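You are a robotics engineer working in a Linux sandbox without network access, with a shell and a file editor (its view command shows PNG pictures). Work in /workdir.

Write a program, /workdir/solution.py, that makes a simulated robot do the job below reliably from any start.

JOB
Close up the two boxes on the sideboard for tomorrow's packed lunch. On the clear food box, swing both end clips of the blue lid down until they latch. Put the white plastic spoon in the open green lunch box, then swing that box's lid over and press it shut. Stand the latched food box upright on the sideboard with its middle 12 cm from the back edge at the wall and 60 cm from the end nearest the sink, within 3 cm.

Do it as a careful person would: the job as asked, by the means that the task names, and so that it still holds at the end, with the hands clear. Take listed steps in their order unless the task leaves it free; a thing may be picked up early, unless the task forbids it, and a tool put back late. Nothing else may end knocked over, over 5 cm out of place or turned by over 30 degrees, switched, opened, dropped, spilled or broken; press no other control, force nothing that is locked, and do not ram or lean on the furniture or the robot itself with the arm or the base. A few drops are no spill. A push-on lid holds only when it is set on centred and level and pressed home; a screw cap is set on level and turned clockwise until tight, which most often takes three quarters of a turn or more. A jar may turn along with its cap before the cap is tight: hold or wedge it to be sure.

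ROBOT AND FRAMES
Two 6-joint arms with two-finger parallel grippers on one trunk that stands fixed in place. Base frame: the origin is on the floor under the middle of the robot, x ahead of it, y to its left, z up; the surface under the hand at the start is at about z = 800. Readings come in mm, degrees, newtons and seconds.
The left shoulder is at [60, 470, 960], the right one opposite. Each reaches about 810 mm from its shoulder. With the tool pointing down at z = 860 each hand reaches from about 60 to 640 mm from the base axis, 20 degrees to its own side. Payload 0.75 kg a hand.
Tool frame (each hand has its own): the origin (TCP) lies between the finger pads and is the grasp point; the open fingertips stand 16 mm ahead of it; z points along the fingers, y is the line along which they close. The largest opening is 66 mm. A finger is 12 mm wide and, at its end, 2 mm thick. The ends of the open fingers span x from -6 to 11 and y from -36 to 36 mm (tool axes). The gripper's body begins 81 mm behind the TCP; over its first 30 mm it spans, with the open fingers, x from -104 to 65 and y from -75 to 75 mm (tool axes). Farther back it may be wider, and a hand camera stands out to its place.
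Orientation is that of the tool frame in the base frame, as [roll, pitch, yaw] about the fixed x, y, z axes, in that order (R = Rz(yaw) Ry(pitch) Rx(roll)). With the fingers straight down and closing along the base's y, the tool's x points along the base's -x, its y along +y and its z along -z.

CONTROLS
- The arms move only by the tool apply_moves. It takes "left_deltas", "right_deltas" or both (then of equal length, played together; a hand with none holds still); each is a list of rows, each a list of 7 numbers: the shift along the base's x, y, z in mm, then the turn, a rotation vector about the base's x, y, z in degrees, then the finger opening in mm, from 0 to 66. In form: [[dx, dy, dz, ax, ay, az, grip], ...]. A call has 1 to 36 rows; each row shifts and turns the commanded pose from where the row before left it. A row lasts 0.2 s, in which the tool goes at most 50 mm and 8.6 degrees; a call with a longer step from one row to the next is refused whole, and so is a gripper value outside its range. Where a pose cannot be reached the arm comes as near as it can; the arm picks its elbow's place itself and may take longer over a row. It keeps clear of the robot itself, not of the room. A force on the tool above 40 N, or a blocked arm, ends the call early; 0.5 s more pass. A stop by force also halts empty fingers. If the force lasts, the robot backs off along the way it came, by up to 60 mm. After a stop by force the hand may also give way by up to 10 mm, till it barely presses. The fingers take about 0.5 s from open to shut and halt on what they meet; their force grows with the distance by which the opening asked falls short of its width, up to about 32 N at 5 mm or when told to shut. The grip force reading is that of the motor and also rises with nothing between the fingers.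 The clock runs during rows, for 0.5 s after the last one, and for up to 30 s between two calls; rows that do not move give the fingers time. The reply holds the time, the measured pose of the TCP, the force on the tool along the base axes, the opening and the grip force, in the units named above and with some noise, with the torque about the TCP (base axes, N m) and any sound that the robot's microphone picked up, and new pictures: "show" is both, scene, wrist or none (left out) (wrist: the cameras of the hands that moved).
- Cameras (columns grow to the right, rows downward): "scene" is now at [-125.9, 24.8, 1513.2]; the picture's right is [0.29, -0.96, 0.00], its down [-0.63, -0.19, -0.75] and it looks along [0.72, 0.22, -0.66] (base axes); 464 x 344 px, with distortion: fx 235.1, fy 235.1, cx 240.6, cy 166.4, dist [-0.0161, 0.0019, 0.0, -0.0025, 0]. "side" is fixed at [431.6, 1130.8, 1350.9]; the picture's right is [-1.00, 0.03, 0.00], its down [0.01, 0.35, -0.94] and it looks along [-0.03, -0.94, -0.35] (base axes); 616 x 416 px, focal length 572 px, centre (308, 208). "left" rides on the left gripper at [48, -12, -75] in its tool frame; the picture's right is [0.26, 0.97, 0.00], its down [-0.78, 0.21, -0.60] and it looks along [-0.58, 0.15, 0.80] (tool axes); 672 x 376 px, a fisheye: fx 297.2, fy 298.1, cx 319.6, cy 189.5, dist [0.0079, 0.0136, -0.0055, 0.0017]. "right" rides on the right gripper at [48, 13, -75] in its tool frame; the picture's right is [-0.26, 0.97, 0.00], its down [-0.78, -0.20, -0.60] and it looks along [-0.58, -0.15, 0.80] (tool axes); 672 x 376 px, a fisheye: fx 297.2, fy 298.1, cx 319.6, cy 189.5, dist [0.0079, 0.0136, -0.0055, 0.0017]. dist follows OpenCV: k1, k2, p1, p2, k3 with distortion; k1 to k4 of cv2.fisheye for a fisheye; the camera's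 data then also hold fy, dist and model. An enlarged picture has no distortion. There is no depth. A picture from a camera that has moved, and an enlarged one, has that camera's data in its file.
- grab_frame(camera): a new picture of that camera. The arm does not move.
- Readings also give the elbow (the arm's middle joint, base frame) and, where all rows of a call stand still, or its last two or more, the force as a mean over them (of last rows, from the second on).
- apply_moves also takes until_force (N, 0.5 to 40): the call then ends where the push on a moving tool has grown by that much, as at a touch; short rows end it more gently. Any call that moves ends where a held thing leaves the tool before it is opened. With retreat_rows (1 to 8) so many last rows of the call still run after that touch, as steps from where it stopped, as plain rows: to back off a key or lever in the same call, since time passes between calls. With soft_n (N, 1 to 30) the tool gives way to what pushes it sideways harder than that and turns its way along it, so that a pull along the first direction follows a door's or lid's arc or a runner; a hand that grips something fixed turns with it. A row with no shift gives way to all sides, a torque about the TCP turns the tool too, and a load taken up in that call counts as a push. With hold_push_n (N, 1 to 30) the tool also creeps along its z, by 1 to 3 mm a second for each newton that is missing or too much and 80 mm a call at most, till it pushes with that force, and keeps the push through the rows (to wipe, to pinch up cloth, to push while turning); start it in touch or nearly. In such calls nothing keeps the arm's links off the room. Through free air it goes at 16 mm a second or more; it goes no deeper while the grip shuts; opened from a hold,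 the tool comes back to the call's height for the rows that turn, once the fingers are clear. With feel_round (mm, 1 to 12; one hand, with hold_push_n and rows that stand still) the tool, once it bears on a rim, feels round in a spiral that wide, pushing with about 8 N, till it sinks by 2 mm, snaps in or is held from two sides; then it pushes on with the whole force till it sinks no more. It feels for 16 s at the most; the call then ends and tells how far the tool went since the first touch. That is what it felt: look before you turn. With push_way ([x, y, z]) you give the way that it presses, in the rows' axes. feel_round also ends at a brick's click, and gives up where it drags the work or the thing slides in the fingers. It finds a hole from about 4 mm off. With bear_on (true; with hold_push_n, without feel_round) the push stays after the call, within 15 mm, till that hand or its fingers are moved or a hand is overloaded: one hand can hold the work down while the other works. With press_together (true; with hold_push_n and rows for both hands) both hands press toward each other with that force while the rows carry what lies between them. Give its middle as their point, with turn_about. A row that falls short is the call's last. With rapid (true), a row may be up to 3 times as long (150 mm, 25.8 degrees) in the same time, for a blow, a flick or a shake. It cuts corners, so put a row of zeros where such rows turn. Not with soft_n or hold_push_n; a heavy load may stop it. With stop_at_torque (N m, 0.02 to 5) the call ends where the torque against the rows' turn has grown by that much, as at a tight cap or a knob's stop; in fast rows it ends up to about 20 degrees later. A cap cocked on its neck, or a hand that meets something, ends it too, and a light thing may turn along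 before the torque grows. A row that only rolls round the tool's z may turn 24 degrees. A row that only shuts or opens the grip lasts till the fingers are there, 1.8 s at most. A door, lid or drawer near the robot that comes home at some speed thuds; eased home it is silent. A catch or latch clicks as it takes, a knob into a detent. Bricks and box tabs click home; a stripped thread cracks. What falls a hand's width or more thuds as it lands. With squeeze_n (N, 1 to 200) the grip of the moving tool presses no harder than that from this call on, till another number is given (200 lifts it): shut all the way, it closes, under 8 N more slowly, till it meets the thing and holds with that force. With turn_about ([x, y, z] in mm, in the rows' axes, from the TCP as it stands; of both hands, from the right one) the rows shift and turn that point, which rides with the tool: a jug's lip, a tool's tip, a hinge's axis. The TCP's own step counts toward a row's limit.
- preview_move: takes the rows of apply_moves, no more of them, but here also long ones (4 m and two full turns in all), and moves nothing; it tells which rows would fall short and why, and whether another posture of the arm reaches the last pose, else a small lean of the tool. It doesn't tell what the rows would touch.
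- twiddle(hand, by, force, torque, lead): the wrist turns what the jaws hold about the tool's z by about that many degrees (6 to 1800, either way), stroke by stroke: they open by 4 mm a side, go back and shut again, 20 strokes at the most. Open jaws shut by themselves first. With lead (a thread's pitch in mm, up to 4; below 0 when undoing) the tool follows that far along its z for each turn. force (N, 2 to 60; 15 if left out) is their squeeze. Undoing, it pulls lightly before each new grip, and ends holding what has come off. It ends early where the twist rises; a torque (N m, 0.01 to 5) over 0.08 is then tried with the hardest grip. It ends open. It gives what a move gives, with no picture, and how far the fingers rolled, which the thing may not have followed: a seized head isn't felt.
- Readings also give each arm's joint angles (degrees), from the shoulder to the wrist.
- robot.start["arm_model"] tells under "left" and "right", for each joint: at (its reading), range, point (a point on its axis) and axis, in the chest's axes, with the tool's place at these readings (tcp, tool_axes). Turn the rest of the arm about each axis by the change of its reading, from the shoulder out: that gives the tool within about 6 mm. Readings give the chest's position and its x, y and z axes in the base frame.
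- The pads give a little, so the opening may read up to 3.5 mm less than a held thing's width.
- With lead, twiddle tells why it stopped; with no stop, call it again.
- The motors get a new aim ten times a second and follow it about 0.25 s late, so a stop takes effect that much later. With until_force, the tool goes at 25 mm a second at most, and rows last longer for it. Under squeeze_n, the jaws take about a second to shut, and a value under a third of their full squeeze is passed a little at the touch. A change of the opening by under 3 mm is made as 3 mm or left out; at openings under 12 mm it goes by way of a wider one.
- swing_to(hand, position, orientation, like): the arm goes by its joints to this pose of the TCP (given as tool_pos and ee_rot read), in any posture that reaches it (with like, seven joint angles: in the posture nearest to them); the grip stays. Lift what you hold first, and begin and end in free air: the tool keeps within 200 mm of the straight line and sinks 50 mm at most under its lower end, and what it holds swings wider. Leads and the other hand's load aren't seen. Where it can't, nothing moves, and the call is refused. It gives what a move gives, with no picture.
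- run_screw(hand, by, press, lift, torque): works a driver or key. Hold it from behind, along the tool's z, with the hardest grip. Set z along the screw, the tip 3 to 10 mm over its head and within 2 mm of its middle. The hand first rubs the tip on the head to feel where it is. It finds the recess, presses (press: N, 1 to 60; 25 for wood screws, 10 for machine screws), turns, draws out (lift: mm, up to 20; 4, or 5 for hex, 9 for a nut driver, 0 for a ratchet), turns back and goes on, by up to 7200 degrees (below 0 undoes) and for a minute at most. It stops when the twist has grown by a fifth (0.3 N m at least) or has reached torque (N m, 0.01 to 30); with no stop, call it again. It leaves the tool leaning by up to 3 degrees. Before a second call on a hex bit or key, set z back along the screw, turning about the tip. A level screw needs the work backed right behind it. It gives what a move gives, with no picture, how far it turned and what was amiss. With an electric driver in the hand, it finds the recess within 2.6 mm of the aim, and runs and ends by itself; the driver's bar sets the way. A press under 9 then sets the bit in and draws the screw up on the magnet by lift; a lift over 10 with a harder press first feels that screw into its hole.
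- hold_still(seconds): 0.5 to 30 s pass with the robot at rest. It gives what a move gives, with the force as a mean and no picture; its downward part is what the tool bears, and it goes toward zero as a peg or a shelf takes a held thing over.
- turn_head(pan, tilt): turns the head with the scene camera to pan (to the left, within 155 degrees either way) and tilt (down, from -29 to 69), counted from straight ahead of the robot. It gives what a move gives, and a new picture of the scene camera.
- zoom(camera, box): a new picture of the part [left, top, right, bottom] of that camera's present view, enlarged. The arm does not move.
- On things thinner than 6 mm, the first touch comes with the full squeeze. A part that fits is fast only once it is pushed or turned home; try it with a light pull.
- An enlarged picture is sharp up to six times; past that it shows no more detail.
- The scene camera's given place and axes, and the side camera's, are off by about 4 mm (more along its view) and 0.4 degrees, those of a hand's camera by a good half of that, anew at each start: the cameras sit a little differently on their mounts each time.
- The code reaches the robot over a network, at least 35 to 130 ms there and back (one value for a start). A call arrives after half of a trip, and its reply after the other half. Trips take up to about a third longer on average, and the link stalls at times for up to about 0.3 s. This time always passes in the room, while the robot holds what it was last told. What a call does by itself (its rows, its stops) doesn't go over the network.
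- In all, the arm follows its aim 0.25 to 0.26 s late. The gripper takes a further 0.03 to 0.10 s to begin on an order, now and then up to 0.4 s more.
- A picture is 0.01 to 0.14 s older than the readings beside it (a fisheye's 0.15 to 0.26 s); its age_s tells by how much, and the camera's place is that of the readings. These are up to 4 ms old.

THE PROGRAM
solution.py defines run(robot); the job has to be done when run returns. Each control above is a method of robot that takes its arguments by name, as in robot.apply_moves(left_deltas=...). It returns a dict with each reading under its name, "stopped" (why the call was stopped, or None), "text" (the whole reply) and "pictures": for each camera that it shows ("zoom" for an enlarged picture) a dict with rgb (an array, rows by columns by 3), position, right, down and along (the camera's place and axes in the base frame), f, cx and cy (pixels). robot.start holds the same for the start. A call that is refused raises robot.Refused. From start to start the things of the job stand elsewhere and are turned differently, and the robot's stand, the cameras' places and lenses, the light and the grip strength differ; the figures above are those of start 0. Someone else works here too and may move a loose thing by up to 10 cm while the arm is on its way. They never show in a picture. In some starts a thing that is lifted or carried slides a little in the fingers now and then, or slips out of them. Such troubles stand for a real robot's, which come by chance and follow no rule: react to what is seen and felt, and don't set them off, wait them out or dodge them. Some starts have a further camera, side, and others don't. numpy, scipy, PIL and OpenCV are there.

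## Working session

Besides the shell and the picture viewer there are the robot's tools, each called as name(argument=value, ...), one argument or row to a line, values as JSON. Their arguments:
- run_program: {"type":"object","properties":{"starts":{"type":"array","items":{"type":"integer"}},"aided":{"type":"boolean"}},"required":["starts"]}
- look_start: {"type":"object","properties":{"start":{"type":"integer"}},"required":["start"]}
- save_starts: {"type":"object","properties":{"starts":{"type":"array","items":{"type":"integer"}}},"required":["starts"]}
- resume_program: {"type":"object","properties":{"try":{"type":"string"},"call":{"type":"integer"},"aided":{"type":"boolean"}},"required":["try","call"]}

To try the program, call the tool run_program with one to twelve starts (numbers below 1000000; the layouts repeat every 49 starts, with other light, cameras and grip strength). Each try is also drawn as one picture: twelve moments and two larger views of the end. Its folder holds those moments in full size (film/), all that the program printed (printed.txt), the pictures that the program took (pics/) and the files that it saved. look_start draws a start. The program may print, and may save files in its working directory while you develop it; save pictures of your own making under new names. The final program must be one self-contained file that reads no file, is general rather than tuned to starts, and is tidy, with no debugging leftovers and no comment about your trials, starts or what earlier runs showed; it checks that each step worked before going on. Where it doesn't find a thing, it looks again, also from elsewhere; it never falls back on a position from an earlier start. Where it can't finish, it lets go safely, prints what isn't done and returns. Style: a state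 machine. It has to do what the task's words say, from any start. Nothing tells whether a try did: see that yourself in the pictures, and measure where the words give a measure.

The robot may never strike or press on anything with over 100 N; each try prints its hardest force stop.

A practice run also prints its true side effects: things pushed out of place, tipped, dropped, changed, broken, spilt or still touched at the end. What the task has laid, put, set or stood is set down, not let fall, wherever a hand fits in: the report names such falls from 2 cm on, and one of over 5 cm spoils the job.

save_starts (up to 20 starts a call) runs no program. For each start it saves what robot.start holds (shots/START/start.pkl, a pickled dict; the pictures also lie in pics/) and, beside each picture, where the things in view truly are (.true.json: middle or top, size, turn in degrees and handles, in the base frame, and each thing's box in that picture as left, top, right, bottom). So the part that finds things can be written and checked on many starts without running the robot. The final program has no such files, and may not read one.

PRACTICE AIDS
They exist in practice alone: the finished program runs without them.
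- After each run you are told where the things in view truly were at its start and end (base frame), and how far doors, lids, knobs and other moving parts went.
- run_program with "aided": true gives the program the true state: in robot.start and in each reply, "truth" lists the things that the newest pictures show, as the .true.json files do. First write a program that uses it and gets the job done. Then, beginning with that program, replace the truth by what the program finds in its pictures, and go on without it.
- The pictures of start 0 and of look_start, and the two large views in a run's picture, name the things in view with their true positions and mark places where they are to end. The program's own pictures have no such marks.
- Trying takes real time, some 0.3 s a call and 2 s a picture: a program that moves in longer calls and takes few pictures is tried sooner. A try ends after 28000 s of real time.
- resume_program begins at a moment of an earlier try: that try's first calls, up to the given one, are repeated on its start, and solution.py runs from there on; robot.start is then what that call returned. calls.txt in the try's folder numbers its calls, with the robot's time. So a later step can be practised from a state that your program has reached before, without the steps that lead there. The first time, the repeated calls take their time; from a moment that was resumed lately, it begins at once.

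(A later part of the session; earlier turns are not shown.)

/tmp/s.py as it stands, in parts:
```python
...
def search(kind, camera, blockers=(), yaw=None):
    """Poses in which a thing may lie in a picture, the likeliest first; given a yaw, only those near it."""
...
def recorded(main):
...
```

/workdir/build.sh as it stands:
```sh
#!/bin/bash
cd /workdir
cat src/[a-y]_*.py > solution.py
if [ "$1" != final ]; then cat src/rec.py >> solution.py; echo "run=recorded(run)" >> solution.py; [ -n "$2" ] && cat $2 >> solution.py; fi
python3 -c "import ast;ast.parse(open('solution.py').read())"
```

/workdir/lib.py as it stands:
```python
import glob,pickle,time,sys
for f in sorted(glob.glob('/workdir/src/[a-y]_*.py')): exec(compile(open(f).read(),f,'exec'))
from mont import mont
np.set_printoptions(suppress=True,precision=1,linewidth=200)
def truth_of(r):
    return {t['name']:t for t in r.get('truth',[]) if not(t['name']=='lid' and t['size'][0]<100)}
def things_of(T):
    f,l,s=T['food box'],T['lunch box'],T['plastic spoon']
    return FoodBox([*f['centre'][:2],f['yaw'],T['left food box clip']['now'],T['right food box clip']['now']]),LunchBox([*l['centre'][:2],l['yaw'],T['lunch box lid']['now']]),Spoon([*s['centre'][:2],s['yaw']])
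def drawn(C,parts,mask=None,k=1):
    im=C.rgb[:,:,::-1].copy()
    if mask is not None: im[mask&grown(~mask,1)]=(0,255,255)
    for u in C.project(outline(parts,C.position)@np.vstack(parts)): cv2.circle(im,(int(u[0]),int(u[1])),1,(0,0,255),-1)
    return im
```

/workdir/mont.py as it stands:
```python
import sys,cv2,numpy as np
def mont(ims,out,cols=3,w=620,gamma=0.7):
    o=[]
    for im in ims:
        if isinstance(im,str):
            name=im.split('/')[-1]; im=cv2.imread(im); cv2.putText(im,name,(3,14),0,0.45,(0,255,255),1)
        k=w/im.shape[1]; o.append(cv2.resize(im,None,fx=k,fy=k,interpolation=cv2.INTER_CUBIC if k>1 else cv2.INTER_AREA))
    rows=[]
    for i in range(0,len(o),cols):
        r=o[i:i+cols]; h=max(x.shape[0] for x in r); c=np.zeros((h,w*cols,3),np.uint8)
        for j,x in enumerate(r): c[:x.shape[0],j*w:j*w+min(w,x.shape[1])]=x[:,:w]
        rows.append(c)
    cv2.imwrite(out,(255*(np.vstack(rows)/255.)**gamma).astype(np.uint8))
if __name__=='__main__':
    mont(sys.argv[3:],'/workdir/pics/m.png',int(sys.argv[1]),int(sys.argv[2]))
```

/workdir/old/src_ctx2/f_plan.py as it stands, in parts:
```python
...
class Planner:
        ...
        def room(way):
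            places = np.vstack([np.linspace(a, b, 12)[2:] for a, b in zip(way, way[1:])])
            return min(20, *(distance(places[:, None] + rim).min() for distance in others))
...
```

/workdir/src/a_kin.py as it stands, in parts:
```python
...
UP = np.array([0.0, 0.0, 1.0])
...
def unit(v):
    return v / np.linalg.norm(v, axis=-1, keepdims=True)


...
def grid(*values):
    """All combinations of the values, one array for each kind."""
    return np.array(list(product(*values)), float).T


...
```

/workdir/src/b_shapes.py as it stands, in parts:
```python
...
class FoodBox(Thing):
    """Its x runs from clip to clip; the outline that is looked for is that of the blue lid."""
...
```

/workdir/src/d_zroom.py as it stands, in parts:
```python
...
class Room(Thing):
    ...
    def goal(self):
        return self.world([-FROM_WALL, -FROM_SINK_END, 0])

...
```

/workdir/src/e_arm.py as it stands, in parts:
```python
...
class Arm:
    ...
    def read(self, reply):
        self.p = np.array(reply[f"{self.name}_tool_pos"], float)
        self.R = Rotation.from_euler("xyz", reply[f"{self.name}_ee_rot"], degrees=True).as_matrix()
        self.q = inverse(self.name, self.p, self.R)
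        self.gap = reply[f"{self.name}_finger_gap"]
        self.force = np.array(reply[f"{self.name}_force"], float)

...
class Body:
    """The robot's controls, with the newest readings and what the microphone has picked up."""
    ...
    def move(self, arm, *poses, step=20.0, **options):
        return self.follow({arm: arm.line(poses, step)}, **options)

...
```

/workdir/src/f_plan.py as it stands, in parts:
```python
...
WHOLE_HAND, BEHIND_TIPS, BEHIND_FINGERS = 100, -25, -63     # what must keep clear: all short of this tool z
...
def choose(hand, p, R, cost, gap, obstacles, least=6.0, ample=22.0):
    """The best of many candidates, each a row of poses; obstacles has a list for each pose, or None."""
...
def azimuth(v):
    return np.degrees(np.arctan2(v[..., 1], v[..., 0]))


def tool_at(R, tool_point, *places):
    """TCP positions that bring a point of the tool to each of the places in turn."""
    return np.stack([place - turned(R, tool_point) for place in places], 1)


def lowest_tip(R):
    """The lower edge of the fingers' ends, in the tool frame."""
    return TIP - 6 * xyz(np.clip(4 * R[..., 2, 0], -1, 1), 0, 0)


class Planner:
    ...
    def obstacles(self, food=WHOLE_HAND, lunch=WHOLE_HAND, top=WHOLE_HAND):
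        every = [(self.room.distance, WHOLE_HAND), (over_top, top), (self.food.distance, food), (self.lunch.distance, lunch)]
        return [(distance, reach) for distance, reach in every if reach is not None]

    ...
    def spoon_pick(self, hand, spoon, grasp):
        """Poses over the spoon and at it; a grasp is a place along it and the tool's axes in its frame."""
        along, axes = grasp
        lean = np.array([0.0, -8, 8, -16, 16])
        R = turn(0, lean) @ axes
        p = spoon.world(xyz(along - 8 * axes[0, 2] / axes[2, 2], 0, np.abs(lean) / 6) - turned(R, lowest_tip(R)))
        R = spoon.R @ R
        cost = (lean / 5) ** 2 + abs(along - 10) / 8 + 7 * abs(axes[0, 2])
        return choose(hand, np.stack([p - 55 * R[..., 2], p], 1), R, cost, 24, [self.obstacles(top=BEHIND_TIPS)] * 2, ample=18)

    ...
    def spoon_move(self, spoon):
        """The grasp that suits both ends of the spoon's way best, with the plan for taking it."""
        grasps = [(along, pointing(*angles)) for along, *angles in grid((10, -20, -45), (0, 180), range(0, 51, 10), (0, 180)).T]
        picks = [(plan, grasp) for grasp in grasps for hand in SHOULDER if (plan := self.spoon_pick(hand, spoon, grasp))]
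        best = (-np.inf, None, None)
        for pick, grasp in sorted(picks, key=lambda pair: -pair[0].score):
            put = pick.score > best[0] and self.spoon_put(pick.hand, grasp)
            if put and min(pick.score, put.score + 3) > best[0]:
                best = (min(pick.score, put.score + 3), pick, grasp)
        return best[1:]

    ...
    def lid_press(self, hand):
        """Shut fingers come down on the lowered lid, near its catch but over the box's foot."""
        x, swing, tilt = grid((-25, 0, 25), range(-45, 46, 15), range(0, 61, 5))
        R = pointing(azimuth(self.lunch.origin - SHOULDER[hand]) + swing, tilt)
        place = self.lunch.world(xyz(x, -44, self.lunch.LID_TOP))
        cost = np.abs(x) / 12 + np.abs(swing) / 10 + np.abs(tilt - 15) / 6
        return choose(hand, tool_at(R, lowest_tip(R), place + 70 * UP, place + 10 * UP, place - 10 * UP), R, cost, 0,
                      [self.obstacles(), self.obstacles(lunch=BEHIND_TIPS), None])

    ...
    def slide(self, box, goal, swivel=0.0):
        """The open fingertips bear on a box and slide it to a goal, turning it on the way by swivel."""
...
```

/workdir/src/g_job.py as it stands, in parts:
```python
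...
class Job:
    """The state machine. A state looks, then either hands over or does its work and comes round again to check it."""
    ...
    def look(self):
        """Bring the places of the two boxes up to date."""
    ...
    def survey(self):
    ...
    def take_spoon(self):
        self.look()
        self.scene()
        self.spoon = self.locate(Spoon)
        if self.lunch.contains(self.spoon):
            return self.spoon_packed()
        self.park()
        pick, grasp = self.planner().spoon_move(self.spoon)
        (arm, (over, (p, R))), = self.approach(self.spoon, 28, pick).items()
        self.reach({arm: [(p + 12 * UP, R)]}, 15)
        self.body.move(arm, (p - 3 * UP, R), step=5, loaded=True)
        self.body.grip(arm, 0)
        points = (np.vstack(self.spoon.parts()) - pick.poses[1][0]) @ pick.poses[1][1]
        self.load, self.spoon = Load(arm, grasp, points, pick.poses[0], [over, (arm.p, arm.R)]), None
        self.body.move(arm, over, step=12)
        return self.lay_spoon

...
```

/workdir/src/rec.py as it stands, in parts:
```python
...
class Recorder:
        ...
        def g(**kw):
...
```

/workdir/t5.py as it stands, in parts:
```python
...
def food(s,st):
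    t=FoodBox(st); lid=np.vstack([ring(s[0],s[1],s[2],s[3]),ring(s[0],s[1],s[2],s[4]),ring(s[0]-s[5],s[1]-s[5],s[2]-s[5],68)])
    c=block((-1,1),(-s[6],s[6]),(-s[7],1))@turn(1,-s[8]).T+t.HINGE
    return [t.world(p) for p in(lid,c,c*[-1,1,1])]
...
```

View /workdir/pics/m.png

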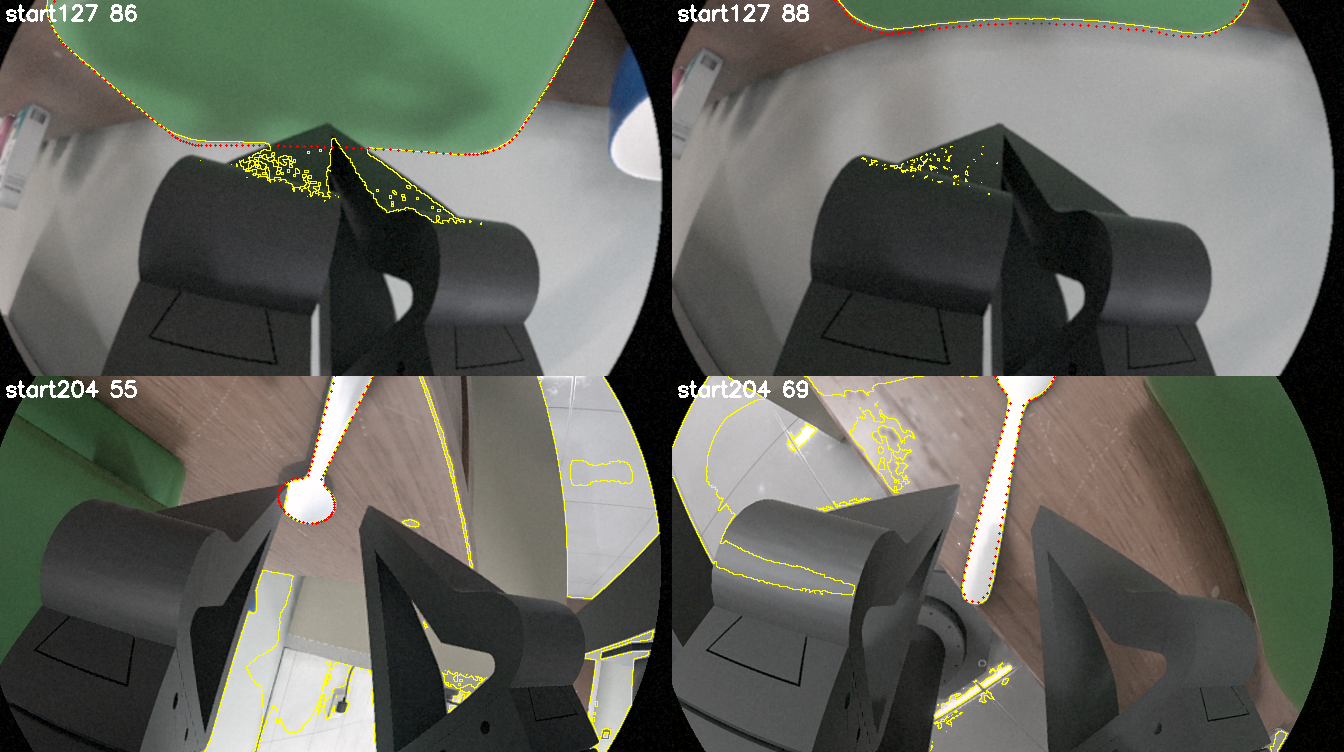

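```bash
cd /workdir && grep -n "^#10[0-5]" runs/025_start221/out.txt | cut -c1-120; python3 - <<'E'
s=open('src/f_plan.py').read()
s=s.replace('''        return choose(hand, tool_at(R, lowest_tip(R), place + 70 * UP, place + 10 * UP, place - 10 * UP), R, cost, 0,
                      [self.obstacles(), self.obstacles(lunch=BEHIND_TIPS), None])''','''        p = tool_at(R, lowest_tip(R), place + 35 * UP - 35 * R[..., 2], place + 10 * UP, place - 10 * UP)
        return choose(hand, p, R, cost, 0, [self.obstacles(), self.obstacles(lunch=BEHIND_TIPS), None])''')
s=s.replace('abs(along - 10) / 8','abs(along) / 8').replace('grid((10, -20, -45), (0, 180)','grid((0, -22, -45), (0, 180)')
open('src/f_plan.py','w').write(s)
s=open('src/g_job.py').read()
s=s.replace('''        self.body.move(arm, (p - 3 * UP, R), step=5, loaded=True)
''','''        self.body.follow({arm: []}, rest=7, hold_push_n=3, push_way=[0, 0, -1])
''')
open('src/g_job.py','w').write(s)
E
cat > exp3.py <<'E'

def experiment(robot):
    for h in ('left','right'): robot.start.setdefault('pictures',{})[h]=robot.grab_frame(camera=h)['pictures'][h]
    job=Job(robot); job.survey(); goal=job.room.goal(); home=job.food.origin.copy()
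    old=Body.follow
    for force,back in ((7,22),(14,0),(14,22),(4,22)):
        def follow(self,paths,**k):
            if 'hold_push_n' in k: k['hold_push_n']=force
            return old(self,paths,**k)
        Body.follow=follow
        for target,b in ((goal,back),(goal,back),(home,-10)):
            job.look(); d=unit(target-job.food.origin)@job.food.R
            print('== exp',force,b,'off',target-job.food.origin)
            FoodBox.spots=lambda self:np.array([[-b*d[0],-b*d[1],68.]])
            if np.linalg.norm(target-job.food.origin)>8: job.slide(job.food,target)
run=recorded(experiment)
E
./build.sh dev exp3.py
```

```text
151:#100 t210 l6 [648,144,939] F[-2,0,-9] g0 | F[488,-173,830] y89 t0 L[615,157,821] y64 t0 S[632,143,810] y43 t0 c0.0 c
153:#101 t216 l24 [257,477,1069] F[11,2,6] g0 | F[488,-173,830] y89 t0 L[615,157,821] y64 t0 S[632,143,810] y43 t0 c0.0 
154:#102 grab_frame {'camera': 'scene'}
155:#103 zoom {'camera': 'scene', 'box': [268, 149, 346, 206]}
157:#104 zoom {'camera': 'scene', 'box': [187, 123, 264, 180]}
163:#105 t222 r21 [458,-169,918] F[-9,-11,2] g50 | F[488,-173,830] y89 t0 L[615,157,821] y64 t0 S[632,143,810] y43 t0 c0
```

resume_program(
  try="025_start221",
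  call=101,
  aided=true,
)

```text
start 221: the program ran to its end; ended at 514 s after 148 calls; force stops 0; side effects: none; picture: runs/026_start221/film.png
truly, at the start (base frame, mm): left food box clip middle [550.0, -267.0, 863.0], turned to 100.0 degrees (shut 0.0, open 100.0); right food box clip middle [550.0, -73.0, 863.0], turned to 100.0 degrees (shut 0.0, open 100.0); plastic spoon middle [415.0, 82.0, 806.0], turned -96.0 degrees; lunch box middle [614.0, 158.0, 821.0], turned 64.0 degrees; lunch box lid middle [513.0, 206.0, 910.0], turned to 105.0 degrees (shut 0.0, open 105.0); food box middle [550.0, -170.0, 830.0], turned 90.0 degrees; napkin middle [549.0, -771.0, 801.0], its own corners [[397.0, -631.0, 801.0], [409.0, -912.0, 802.0], [692.0, -906.0, 801.0], [681.0, -624.0, 801.0]], 100% lying open
truly, at the end (base frame, mm): left food box clip middle [495.0, -256.0, 852.0], turned to 0.0 degrees (shut 0.0, open 100.0); right food box clip middle [465.0, -89.0, 852.0], turned to 0.0 degrees (shut 0.0, open 100.0); plastic spoon middle [632.0, 143.0, 810.0], turned 43.0 degrees; lunch box middle [615.0, 157.0, 821.0], turned 64.0 degrees; lunch box lid middle [618.0, 156.0, 867.0], turned to -0.0 degrees (shut 0.0, open 105.0); food box middle [480.0, -172.0, 830.0], turned 100.0 degrees; lid middle [480.0, -172.0, 859.0], turned 100.0 degrees; top sideboard drawer middle [522.0, -250.0, 630.0], slid to 0.0 (shut 0.0, open 308.0); fragrant rice box middle [698.0, -410.0, 885.0], turned -90.0 degrees; kettle switch middle [401.0, 853.0, 948.0], turned to 0.0 degrees (shut 0.0, open 14.0)
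truly, parts that move: left food box clip turns from 0 (shut) to 100 (open) degrees: 100 at the start, -0 to 100 on the way, 0 at the end; right food box clip turns from 0 (shut) to 100 (open) degrees: 100 at the start, -0 to 100 on the way, 0 at the end; lunch box lid turns from 0 (shut) to 105 (open) degrees: 105 at the start, -0 to 105 on the way, -0 at the end; kettle switch turns from 0 (shut) to 14 (open) degrees: 0 at the start, 0 to 0 on the way, 0 at the end; top sideboard drawer slides from 0 (shut) to 308 (open) mm: 0 at the start, 0 to 0 on the way, 0 at the end; left sideboard door turns from 0 (shut) to 108 (open) degrees: 0 at the start, 0 to 0 on the way, 0 at the end
```

```bash
cd /workdir && grep -A1 "== exp\|hold_push" runs/026_start221/out.txt | grep "== exp\|^#.* r[0-9]" | sed 's/push_way=\[0, 0, -1\]//; s/ L\[.*//' | awk '/==/||/hold_push/||p{print} {p=/hold_push/}' | cut -c1-130; python3 - <<'E'
from lib import *
log=pickle.load(open('runs/025_start221/log.pkl','rb'))
for n in (111,123):
    r=log[n][1]; R=Rotation.from_euler('xyz',r['right_ee_rot'],degrees=True).as_matrix(); print((100*R).round().T.tolist())
E
```

```text
== exp 7 22 off [190.2  29.5   0. ]
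#13 t229 r7 [470,-175,884] F[1,4,8] g50 hold_push_n=7  | F[488,-173,830] y89 t0
#14 t236 r33 [654,-152,874] F[-19,-13,9] g49 hold_push_n=7  | F[608,-153,844] y89 t28
#15 t238 r7 [626,-152,905] F[23,16,-4] g50 | F[604,-147,830] y80 t0
== exp 7 22 off [72.   3.2  0. ]
#29 t263 r7 [586,-152,888] F[5,4,7] g50 hold_push_n=7  | F[604,-147,830] y80 t0
#30 t266 r13 [656,-144,880] F[-25,-12,11] g50 hold_push_n=7  | F[674,-138,830] y81 t0
#31 t268 r7 [636,-158,908] F[19,9,-4] g50 | F[671,-142,830] y82 t0
== exp 7 -10 off [-185.5  -30.8    0. ]
#41 t289 r7 [662,-146,881] F[6,6,7] g50 hold_push_n=7  | F[671,-142,830] y82 t0
#42 t295 r27 [482,-177,882] F[14,10,12] g50 hold_push_n=7  | F[488,-172,830] y83 t0
#43 t297 r7 [451,-181,916] F[12,10,-5] g50 | F[479,-175,830] y83 t0
== exp 14 0 off [199.   31.7   0. ]
#54 t315 r7 [484,-171,884] F[-6,-5,15] g50 hold_push_n=14  | F[479,-175,830] y83 t0
#55 t321 r29 [674,-142,879] F[-20,-12,17] g50 hold_push_n=14  | F[635,-148,839] y85 t16
#56 t323 r7 [644,-149,891] F[20,15,-6] g50 | F[628,-148,830] y87 t0
== exp 14 0 off [47.5  4.6  0. ]
#66 t342 r7 [634,-148,880] F[4,5,12] g50 hold_push_n=14  | F[628,-148,830] y87 t0
#67 t344 r8 [674,-146,879] F[-15,-10,15] g50 hold_push_n=14  | F[638,-149,839] y87 t15
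#68 t346 r7 [644,-154,890] F[24,14,-4] g50 | F[628,-150,830] y88 t0
== exp 14 -10 off [-141.6  -23.8    0. ]
#82 t372 r7 [624,-152,881] F[16,12,16] g50 hold_push_n=14  | F[631,-149,830] y88 t0
#83 t377 r21 [488,-178,882] F[17,10,20] g50 hold_push_n=14  | F[494,-173,830] y87 t0
#84 t379 r7 [458,-179,908] F[2,-1,-9] g50 | F[479,-177,830] y86 t0
== exp 14 22 off [199.   33.5   0. ]
#95 t396 r7 [465,-178,883] F[1,3,16] g50 hold_push_n=14  | F[482,-175,830] y86 t0
#96 t402 r28 [653,-147,874] F[-23,-14,17] g50 hold_push_n=14  | F[607,-147,844] y89 t28
#97 t404 r7 [624,-152,887] F[24,17,-6] g50 | F[577,-152,860] y87 t31
== exp 14 22 off [128.9   4.8   0. ]
#108 t424 r7 [532,-148,882] F[1,3,16] g50 hold_push_n=14  | F[552,-147,830] y94 t0
#109 t428 r19 [651,-141,880] F[-25,-13,18] g50 hold_push_n=14  | F[672,-140,830] y94 t0
#110 t430 r7 [626,-156,892] F[23,16,-4] g50 | F[660,-151,830] y97 t0
== exp 14 -10 off [-174.8  -21.3    0. ]
#121 t452 r7 [657,-149,880] F[17,13,16] g50 hold_push_n=14  | F[664,-149,830] y97 t0
#122 t458 r27 [485,-174,882] F[15,8,17] g50 hold_push_n=14  | F[490,-173,830] y98 t0
#123 t460 r7 [451,-182,905] F[11,10,-6] g50 | F[473,-178,830] y99 t0
== exp 4 22 off [205.4  34.2   0. ]
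#133 t475 r7 [456,-181,882] F[0,4,8] g50 hold_push_n=4  | F[473,-178,830] y99 t0
#134 t481 r29 [656,-148,880] F[-26,-14,8] g50 hold_push_n=4  | F[674,-147,830] y98 t0
#135 t483 r7 [636,-156,913] F[28,17,-2] g50 | F[673,-148,830] y98 t0
== exp 4 22 off [2.1 4.6 0. ]
== exp 4 -10 off [-188.1  -24.9    0. ]
#146 t506 r7 [665,-148,881] F[8,4,6] g50 hold_push_n=4  | F[674,-148,830] y98 t0
#147 t512 r27 [479,-173,882] F[14,11,9] g50 hold_push_n=4  | F[486,-171,830] y99 t0
#148 t514 r7 [450,-177,918] F[12,11,-5] g50 | F[480,-172,830] y100 t0
[[-55.0, 9.0, -83.0], [9.0, 99.0, 5.0], [83.0, -5.0, -56.0]]
[[-70.0, -3.0, -71.0], [-9.0, 100.0, 4.0], [70.0, 9.0, -70.0]]
```

```bash
cd /workdir && cat > t29.py <<'E'
from lib import *
import os
for run in sorted(sum([glob.glob('runs/'+a+'*') for a in sys.argv[1:]],[])):
    log=pickle.load(open(run+'/log.pkl','rb')); T={}; prev=None
    for n,((name,kw),r) in enumerate(log):
        T.update(truth_of(r))
        if kw.get('hold_push_n'):
            h='left' if 'left_deltas' in kw else 'right'
            if kw[h+'_deltas'][0][6]!=50: continue
            p=np.array(r[h+'_tool_pos']); R=Rotation.from_euler('xyz',r[h+'_ee_rot'],degrees=True).as_matrix()
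            f=T['food box']; c=np.array(f['centre']); tip=p+R@lowest_tip(R)
            if np.linalg.norm((tip-c)[:2])>90: continue
            moved=np.abs(np.array(kw[h+'_deltas'])[:,:3].sum(0)).max()>2
            if not moved: prev=(tip,c,f['yaw'])
            elif prev: print(run[5:],n,h[0],'N',kw['hold_push_n'],'tilt %2.0f az %4.0f side %3.0f x_z %4.1f'%(np.degrees(np.arccos(-R[2,2])),azimuth(R[:,2]),np.degrees(np.arcsin(R[2,1])),R[2,0]),'at',(prev[0]-prev[1])[:2].round(),'tip',(tip-prev[0]).round(),'slip',((tip-prev[0])-(c-prev[1]))[:2].round(),'yaw',prev[2],f['yaw'],'t',f['tilt'])
E
python3 t29.py 026 025 024 020 | sed 's/_start/ /; s/\. / /g; s/\.\]/]/g; s/  */ /g; s/\.0 / /g'
```

```text
020 102 14 r N 7 tilt 21 az 6 side 0 x_z -0.4 at [ 0 -1] tip [-24 38 -0] slip [-2 2] yaw 91 92 t 0
020 102 96 r N 7 tilt 40 az 7 side 1 x_z -0.6 at [ 6 -3] tip [158 -17 -2] slip [-3 1] yaw 95 95 t 0
020 106 15 r N 7 tilt 22 az 4 side 1 x_z -0.4 at [-0 -1] tip [-58 -77 0] slip [-1 -1] yaw 90 90 t 0
020 106 49 r N 7 tilt 20 az -2 side 0 x_z -0.3 at [-0 -3] tip [29 4 0] slip [0 0] yaw 90 90 t 0
020 111 15 r N 7 tilt 23 az 5 side 2 x_z -0.4 at [ 7 -1] tip [-53 72 -0] slip [-1 2] yaw 90 90 t 0
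020 111 100 r N 7 tilt 37 az 20 side 2 x_z -0.6 at [8 3] tip [181 -54 -0] slip [ 1 -1] yaw 91 92 t 0
020 111 112 r N 7 tilt 36 az 18 side 1 x_z -0.6 at [7 1] tip [ 5 1 -1] slip [ 1 -0] yaw 91 92 t 0
020 123 14 r N 7 tilt 21 az 5 side 2 x_z -0.4 at [ 2 -9] tip [-54 1 0] slip [-3 0] yaw 89 87 t 0
020 124 14 r N 7 tilt 22 az 8 side 0 x_z -0.4 at [2 2] tip [-26 42 -0] slip [-3 2] yaw 90 92 t 0
020 124 94 r N 7 tilt 21 az 9 side 0 x_z -0.4 at [2 4] tip [154 -17 0] slip [ 3 -0] yaw 94 91 t 0
020 124 110 r N 7 tilt 20 az 9 side 0 x_z -0.3 at [4 6] tip [ 1 -3 -0] slip [ 0 -1] yaw 91 91 t 0
020 124 122 r N 7 tilt 20 az 16 side -0 x_z -0.3 at [2 4] tip [-1 -6 -0] slip [ 0 -1] yaw 91 91 t 0
020 127 15 r N 7 tilt 24 az 7 side 0 x_z -0.4 at [3 5] tip [-55 -38 0] slip [-1 -1] yaw 90 91 t 0
020 147 106 r N 7 tilt 34 az 12 side -1 x_z -0.6 at [-5 10] tip [129 25 -0] slip [ 1 -2] yaw 91 93 t 0
020 148 14 r N 7 tilt 21 az 14 side 5 x_z -0.3 at [-0 -2] tip [-28 40 -0] slip [-2 3] yaw 90 91 t 0
020 148 123 r N 7 tilt 39 az 9 side 5 x_z -0.6 at [4 0] tip [158 -22 -0] slip [-0 2] yaw 96 95 t 0
024 106 15 r N 7 tilt 22 az 4 side 2 x_z -0.4 at [-0 0] tip [-56 -77 0] slip [-1 -0] yaw 90 90 t 0
024 106 108 r N 7 tilt 31 az -1 side 1 x_z -0.5 at [3 0] tip [178 77 -1] slip [-0 1] yaw 78 80 t 0
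024 108 102 r N 7 tilt 21 az -2 side 3 x_z -0.3 at [-2 0] tip [125 -3 0] slip [ 1 -1] yaw 74 74 t 0
024 123 14 r N 7 tilt 22 az 5 side 2 x_z -0.4 at [ 1 -6] tip [-51 -2 0] slip [-8 1] yaw 90 76 t 0
024 127 16 r N 7 tilt 23 az 5 side -0 x_z -0.4 at [3 6] tip [-59 -41 -9] slip [-5 -4] yaw 90 90 t 0
024 129 112 r N 7 tilt 33 az 13 side 1 x_z -0.5 at [-1 7] tip [132 23 0] slip [ 1 -2] yaw 90 91 t 0
024 133 108 r N 7 tilt 37 az 16 side 0 x_z -0.6 at [6 3] tip [129 27 -1] slip [-0 -1] yaw 92 93 t 0
025 123 14 r N 7 tilt 21 az 5 side 2 x_z -0.4 at [ 3 -7] tip [-54 1 1] slip [-2 2] yaw 90 89 t 0
025 123 95 r N 7 tilt 56 az -3 side 3 x_z -0.8 at [ 8 -3] tip [192 30 -6] slip [41 4] yaw 88 88 t 18
025 123 107 r N 7 tilt 45 az 6 side 2 x_z -0.7 at [ 8 -5] tip [32 -0 -1] slip [14 -1] yaw 86 86 t 0
025 123 119 r N 7 tilt 45 az 7 side 2 x_z -0.7 at [ 7 -5] tip [15 -1 -1] slip [15 -1] yaw 86 86 t 0
025 123 131 r N 7 tilt 45 az 7 side 2 x_z -0.7 at [ 7 -5] tip [16 2 -1] slip [2 1] yaw 86 86 t 0
025 127 15 r N 7 tilt 25 az 6 side 0 x_z -0.4 at [3 3] tip [-56 -37 -0] slip [-1 0] yaw 90 91 t 0
025 127 110 r N 7 tilt 28 az 1 side 0 x_z -0.5 at [-1 3] tip [181 26 -1] slip [-1 -1] yaw 79 80 t 0
025 201 14 r N 7 tilt 20 az -2 side -0 x_z -0.3 at [ 6 -12] tip [-53 -37 0] slip [ 1 -2] yaw 90 91 t 0
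025 201 114 r N 7 tilt 34 az -2 side -1 x_z -0.6 at [15 -8] tip [170 44 -3] slip [-3 5] yaw 82 81 t 0
025 202 15 r N 7 tilt 20 az 5 side 5 x_z -0.3 at [ 4 -5] tip [-59 -40 0] slip [-1 -1] yaw 89 89 t 0
025 202 100 r N 7 tilt 18 az -7 side 3 x_z -0.3 at [ 4 -3] tip [182 33 -2] slip [-1 0] yaw 75 73 t 0
025 204 16 r N 7 tilt 22 az 2 side 1 x_z -0.4 at [ 2 -2] tip [-58 -79 -6] slip [-3 -4] yaw 90 90 t 0
025 204 120 r N 7 tilt 31 az -1 side 1 x_z -0.5 at [-1 -6] tip [185 77 -1] slip [-0 2] yaw 72 73 t 0
025 205 15 r N 7 tilt 21 az 10 side -0 x_z -0.4 at [ 2 -0] tip [24 4 -1] slip [ 1 -1] yaw 90 90 t 0
025 205 101 r N 7 tilt 56 az 7 side 1 x_z -0.8 at [1 1] tip [112 25 -3] slip [42 13] yaw 91 95 t 16
025 205 114 r N 7 tilt 46 az 16 side 0 x_z -0.7 at [0 0] tip [37 14 -1] slip [32 10] yaw 101 100 t 4
025 205 130 r N 7 tilt 46 az 15 side -0 x_z -0.7 at [-1 3] tip [34 9 -8] slip [18 1] yaw 103 100 t 0
025 205 143 r N 7 tilt 46 az 17 side -0 x_z -0.7 at [ 2 -2] tip [13 5 -0] slip [11 3] yaw 100 100 t 0
025 205 155 r N 7 tilt 46 az 17 side -0 x_z -0.7 at [ 1 -3] tip [13 3 -0] slip [13 3] yaw 100 100 t 0
025 205 167 r N 7 tilt 46 az 16 side -0 x_z -0.7 at [ 0 -1] tip [13 -0 -1] slip [ 3 -1] yaw 100 100 t 0
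025 209 15 r N 7 tilt 22 az 3 side 1 x_z -0.4 at [ 6 -1] tip [-52 71 -0] slip [-1 2] yaw 90 90 t 0
025 209 95 r N 7 tilt 46 az 9 side 1 x_z -0.7 at [7 2] tip [190 -45 -6] slip [ 42 -14] yaw 90 96 t 28
025 209 108 r N 7 tilt 42 az 30 side 2 x_z -0.7 at [ 9 -1] tip [38 -7 -0] slip [2 0] yaw 104 106 t 1
025 221 14 r N 7 tilt 22 az 6 side 1 x_z -0.4 at [ 2 -4] tip [-55 1 0] slip [-2 0] yaw 90 90 t 0
025 221 111 r N 7 tilt 56 az -4 side 3 x_z -0.8 at [10 2] tip [182 29 -5] slip [38 3] yaw 89 89 t 16
025 221 123 r N 7 tilt 45 az 7 side 2 x_z -0.7 at [ 6 -1] tip [34 -1 -1] slip [13 -2] yaw 83 83 t 0
025 221 135 r N 7 tilt 45 az 8 side 2 x_z -0.7 at [ 5 -3] tip [14 0 -0] slip [14 0] yaw 83 83 t 0
025 221 147 r N 7 tilt 45 az 8 side 2 x_z -0.7 at [ 7 -2] tip [14 -0 -0] slip [14 -0] yaw 83 83 t 0
025 221 159 r N 7 tilt 45 az 7 side 2 x_z -0.7 at [ 4 -2] tip [17 2 -0] slip [17 2] yaw 83 83 t 0
025 221 171 r N 7 tilt 45 az 8 side 2 x_z -0.7 at [ 7 -1] tip [15 2 -1] slip [15 1] yaw 83 83 t 0
025 221 183 r N 7 tilt 45 az 8 side 2 x_z -0.7 at [ 6 -2] tip [17 4 -1] slip [17 4] yaw 83 83 t 0
025 221 195 r N 7 tilt 45 az 8 side 2 x_z -0.7 at [ 7 -0] tip [19 4 -1] slip [19 4] yaw 83 83 t 0
025 221 208 r N 7 tilt 45 az 8 side 2 x_z -0.7 at [ 7 -2] tip [19 7 -1] slip [18 7] yaw 83 83 t 0
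025 223 84 r N 7 tilt 36 az 6 side -4 x_z -0.6 at [8 1] tip [129 13 -1] slip [-2 0] yaw 90 91 t 0
025 225 14 r N 7 tilt 24 az 8 side 2 x_z -0.4 at [-4 0] tip [-55 -35 1] slip [-3 0] yaw 90 86 t 0
025 225 112 r N 7 tilt 27 az 9 side 0 x_z -0.5 at [2 8] tip [175 35 -15] slip [-1 -5] yaw 72 72 t 0
026 221 14 r N 7 tilt 45 az -3 side 2 x_z -0.7 at [-13 -2] tip [183 24 -10] slip [63 4] yaw 89 89 t 28
026 221 30 r N 7 tilt 35 az 19 side 2 x_z -0.6 at [-16 -4] tip [70 9 -9] slip [-0 -0] yaw 80 81 t 0
026 221 42 r N 7 tilt 42 az 5 side 2 x_z -0.7 at [-6 -3] tip [-180 -31 2] slip [ 3 -1] yaw 82 83 t 0
026 221 55 r N 14 tilt 56 az -3 side 4 x_z -0.8 at [14 4] tip [190 29 -5] slip [34 2] yaw 83 85 t 16
026 221 67 r N 14 tilt 45 az 8 side 4 x_z -0.7 at [11 1] tip [40 3 -1] slip [30 4] yaw 87 87 t 15
026 221 83 r N 14 tilt 31 az -5 side 2 x_z -0.5 at [-6 -2] tip [-136 -26 1] slip [ 1 -2] yaw 88 87 t 0
026 221 96 r N 14 tilt 46 az -3 side 2 x_z -0.7 at [-11 -3] tip [187 31 -10] slip [62 3] yaw 86 89 t 28
026 221 109 r N 14 tilt 41 az 7 side 2 x_z -0.7 at [-16 -0] tip [118 7 -2] slip [-2 0] yaw 94 94 t 0
026 221 122 r N 14 tilt 37 az 4 side 2 x_z -0.6 at [-5 1] tip [-172 -25 2] slip [ 2 -1] yaw 97 98 t 0
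026 221 134 r N 4 tilt 35 az 6 side 1 x_z -0.6 at [-15 -2] tip [200 32 -2] slip [-1 1] yaw 99 98 t 0
026 221 147 r N 4 tilt 41 az 4 side 2 x_z -0.7 at [-6 0] tip [-185 -24 2] slip [ 3 -1] yaw 98 99 t 0
```

```bash
cd /workdir && python3 - <<'E'
import glob,re,numpy as np,pickle
from lib import truth_of
rows=[]
for d in sorted(glob.glob('runs/02[45]*')+glob.glob('runs/020*')):
    t=open(d+'/out.txt').read(); T=truth_of(pickle.load(open(d+'/log.pkl','rb'))[0][1]); F=np.array(T['food box']['centre'][:2])
    f=re.search(r'seen scene food box \[(.*?)\]',t); r=re.search(r'room \[(.*?)\] \[(.*?)\]',t)
    if f and r:
        f=np.array(f[1].split(),float); g=np.array(r[2].split(),float); rows.append([*(f[:2]-F),*(g[:2]-F-[130,20]),float(r[1].split()[2])])
rows=np.array(rows); np.set_printoptions(precision=1,suppress=True)
print(len(rows),'food err',rows[:,:2].mean(0),rows[:,:2].std(0),'goal err',rows[:,2:4].mean(0),'diff',(rows[:,2:4]-rows[:,:2]).mean(0),(rows[:,2:4]-rows[:,:2]).std(0),'yaw',rows[:,4].mean(),rows[:,4].std())
print(T['sideboard top'] if 'sideboard top' in T else '',F)
E
```

```text
26 food err [ 0.4 -0.6] [6.3 5.2] goal err [-5.3 -0.4] diff [-5.7  0.2] [2.2 3.8] yaw 0.015384615384615415 0.5119287117530719
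{'name': 'sideboard top', 'top': [538.0, -250.0, 800.0], 'size': [1340.0, 408.0], 'yaw': -90.0} [ 500. -170.]
```

```bash
cd /workdir && ls start0 start0/pics shots/0 shots/0/pics; python3 -c "
import json,glob
for f in glob.glob('shots/0/pics/*scene*.true.json'):
    d=json.load(open(f)); d=d if isinstance(d,list) else list(d.values())[0] if len(d)==1 else d
    for t in (d if isinstance(d,list) else d.items()): print(str(t)[:200])
" | head -30
```

```text
shots/0:
pics
start.pkl

shots/0/pics:
000_left.json
000_left.png
000_left.true.json
000_right.json
000_right.png
000_right.true.json
000_scene.json
000_scene.png
000_scene.true.json
000_side.json
000_side.png
000_side.true.json

start0:
pics

start0/pics:
000_left.json
000_left.png
000_right.json
000_right.png
000_scene.json
000_scene.png
000_side.json
000_side.png
('time_s', 0.0)
('things', [{'name': 'left food box clip', 'centre': [450.0, -167.0, 863.0], 'moves': 'turns', 'axis': [-1.0, 0.0, 0.0], 'pivot': [450.0, -156.0, 863.0], 'now': 100.0, 'shut_open': [0.0, 100.0], 'box'
```

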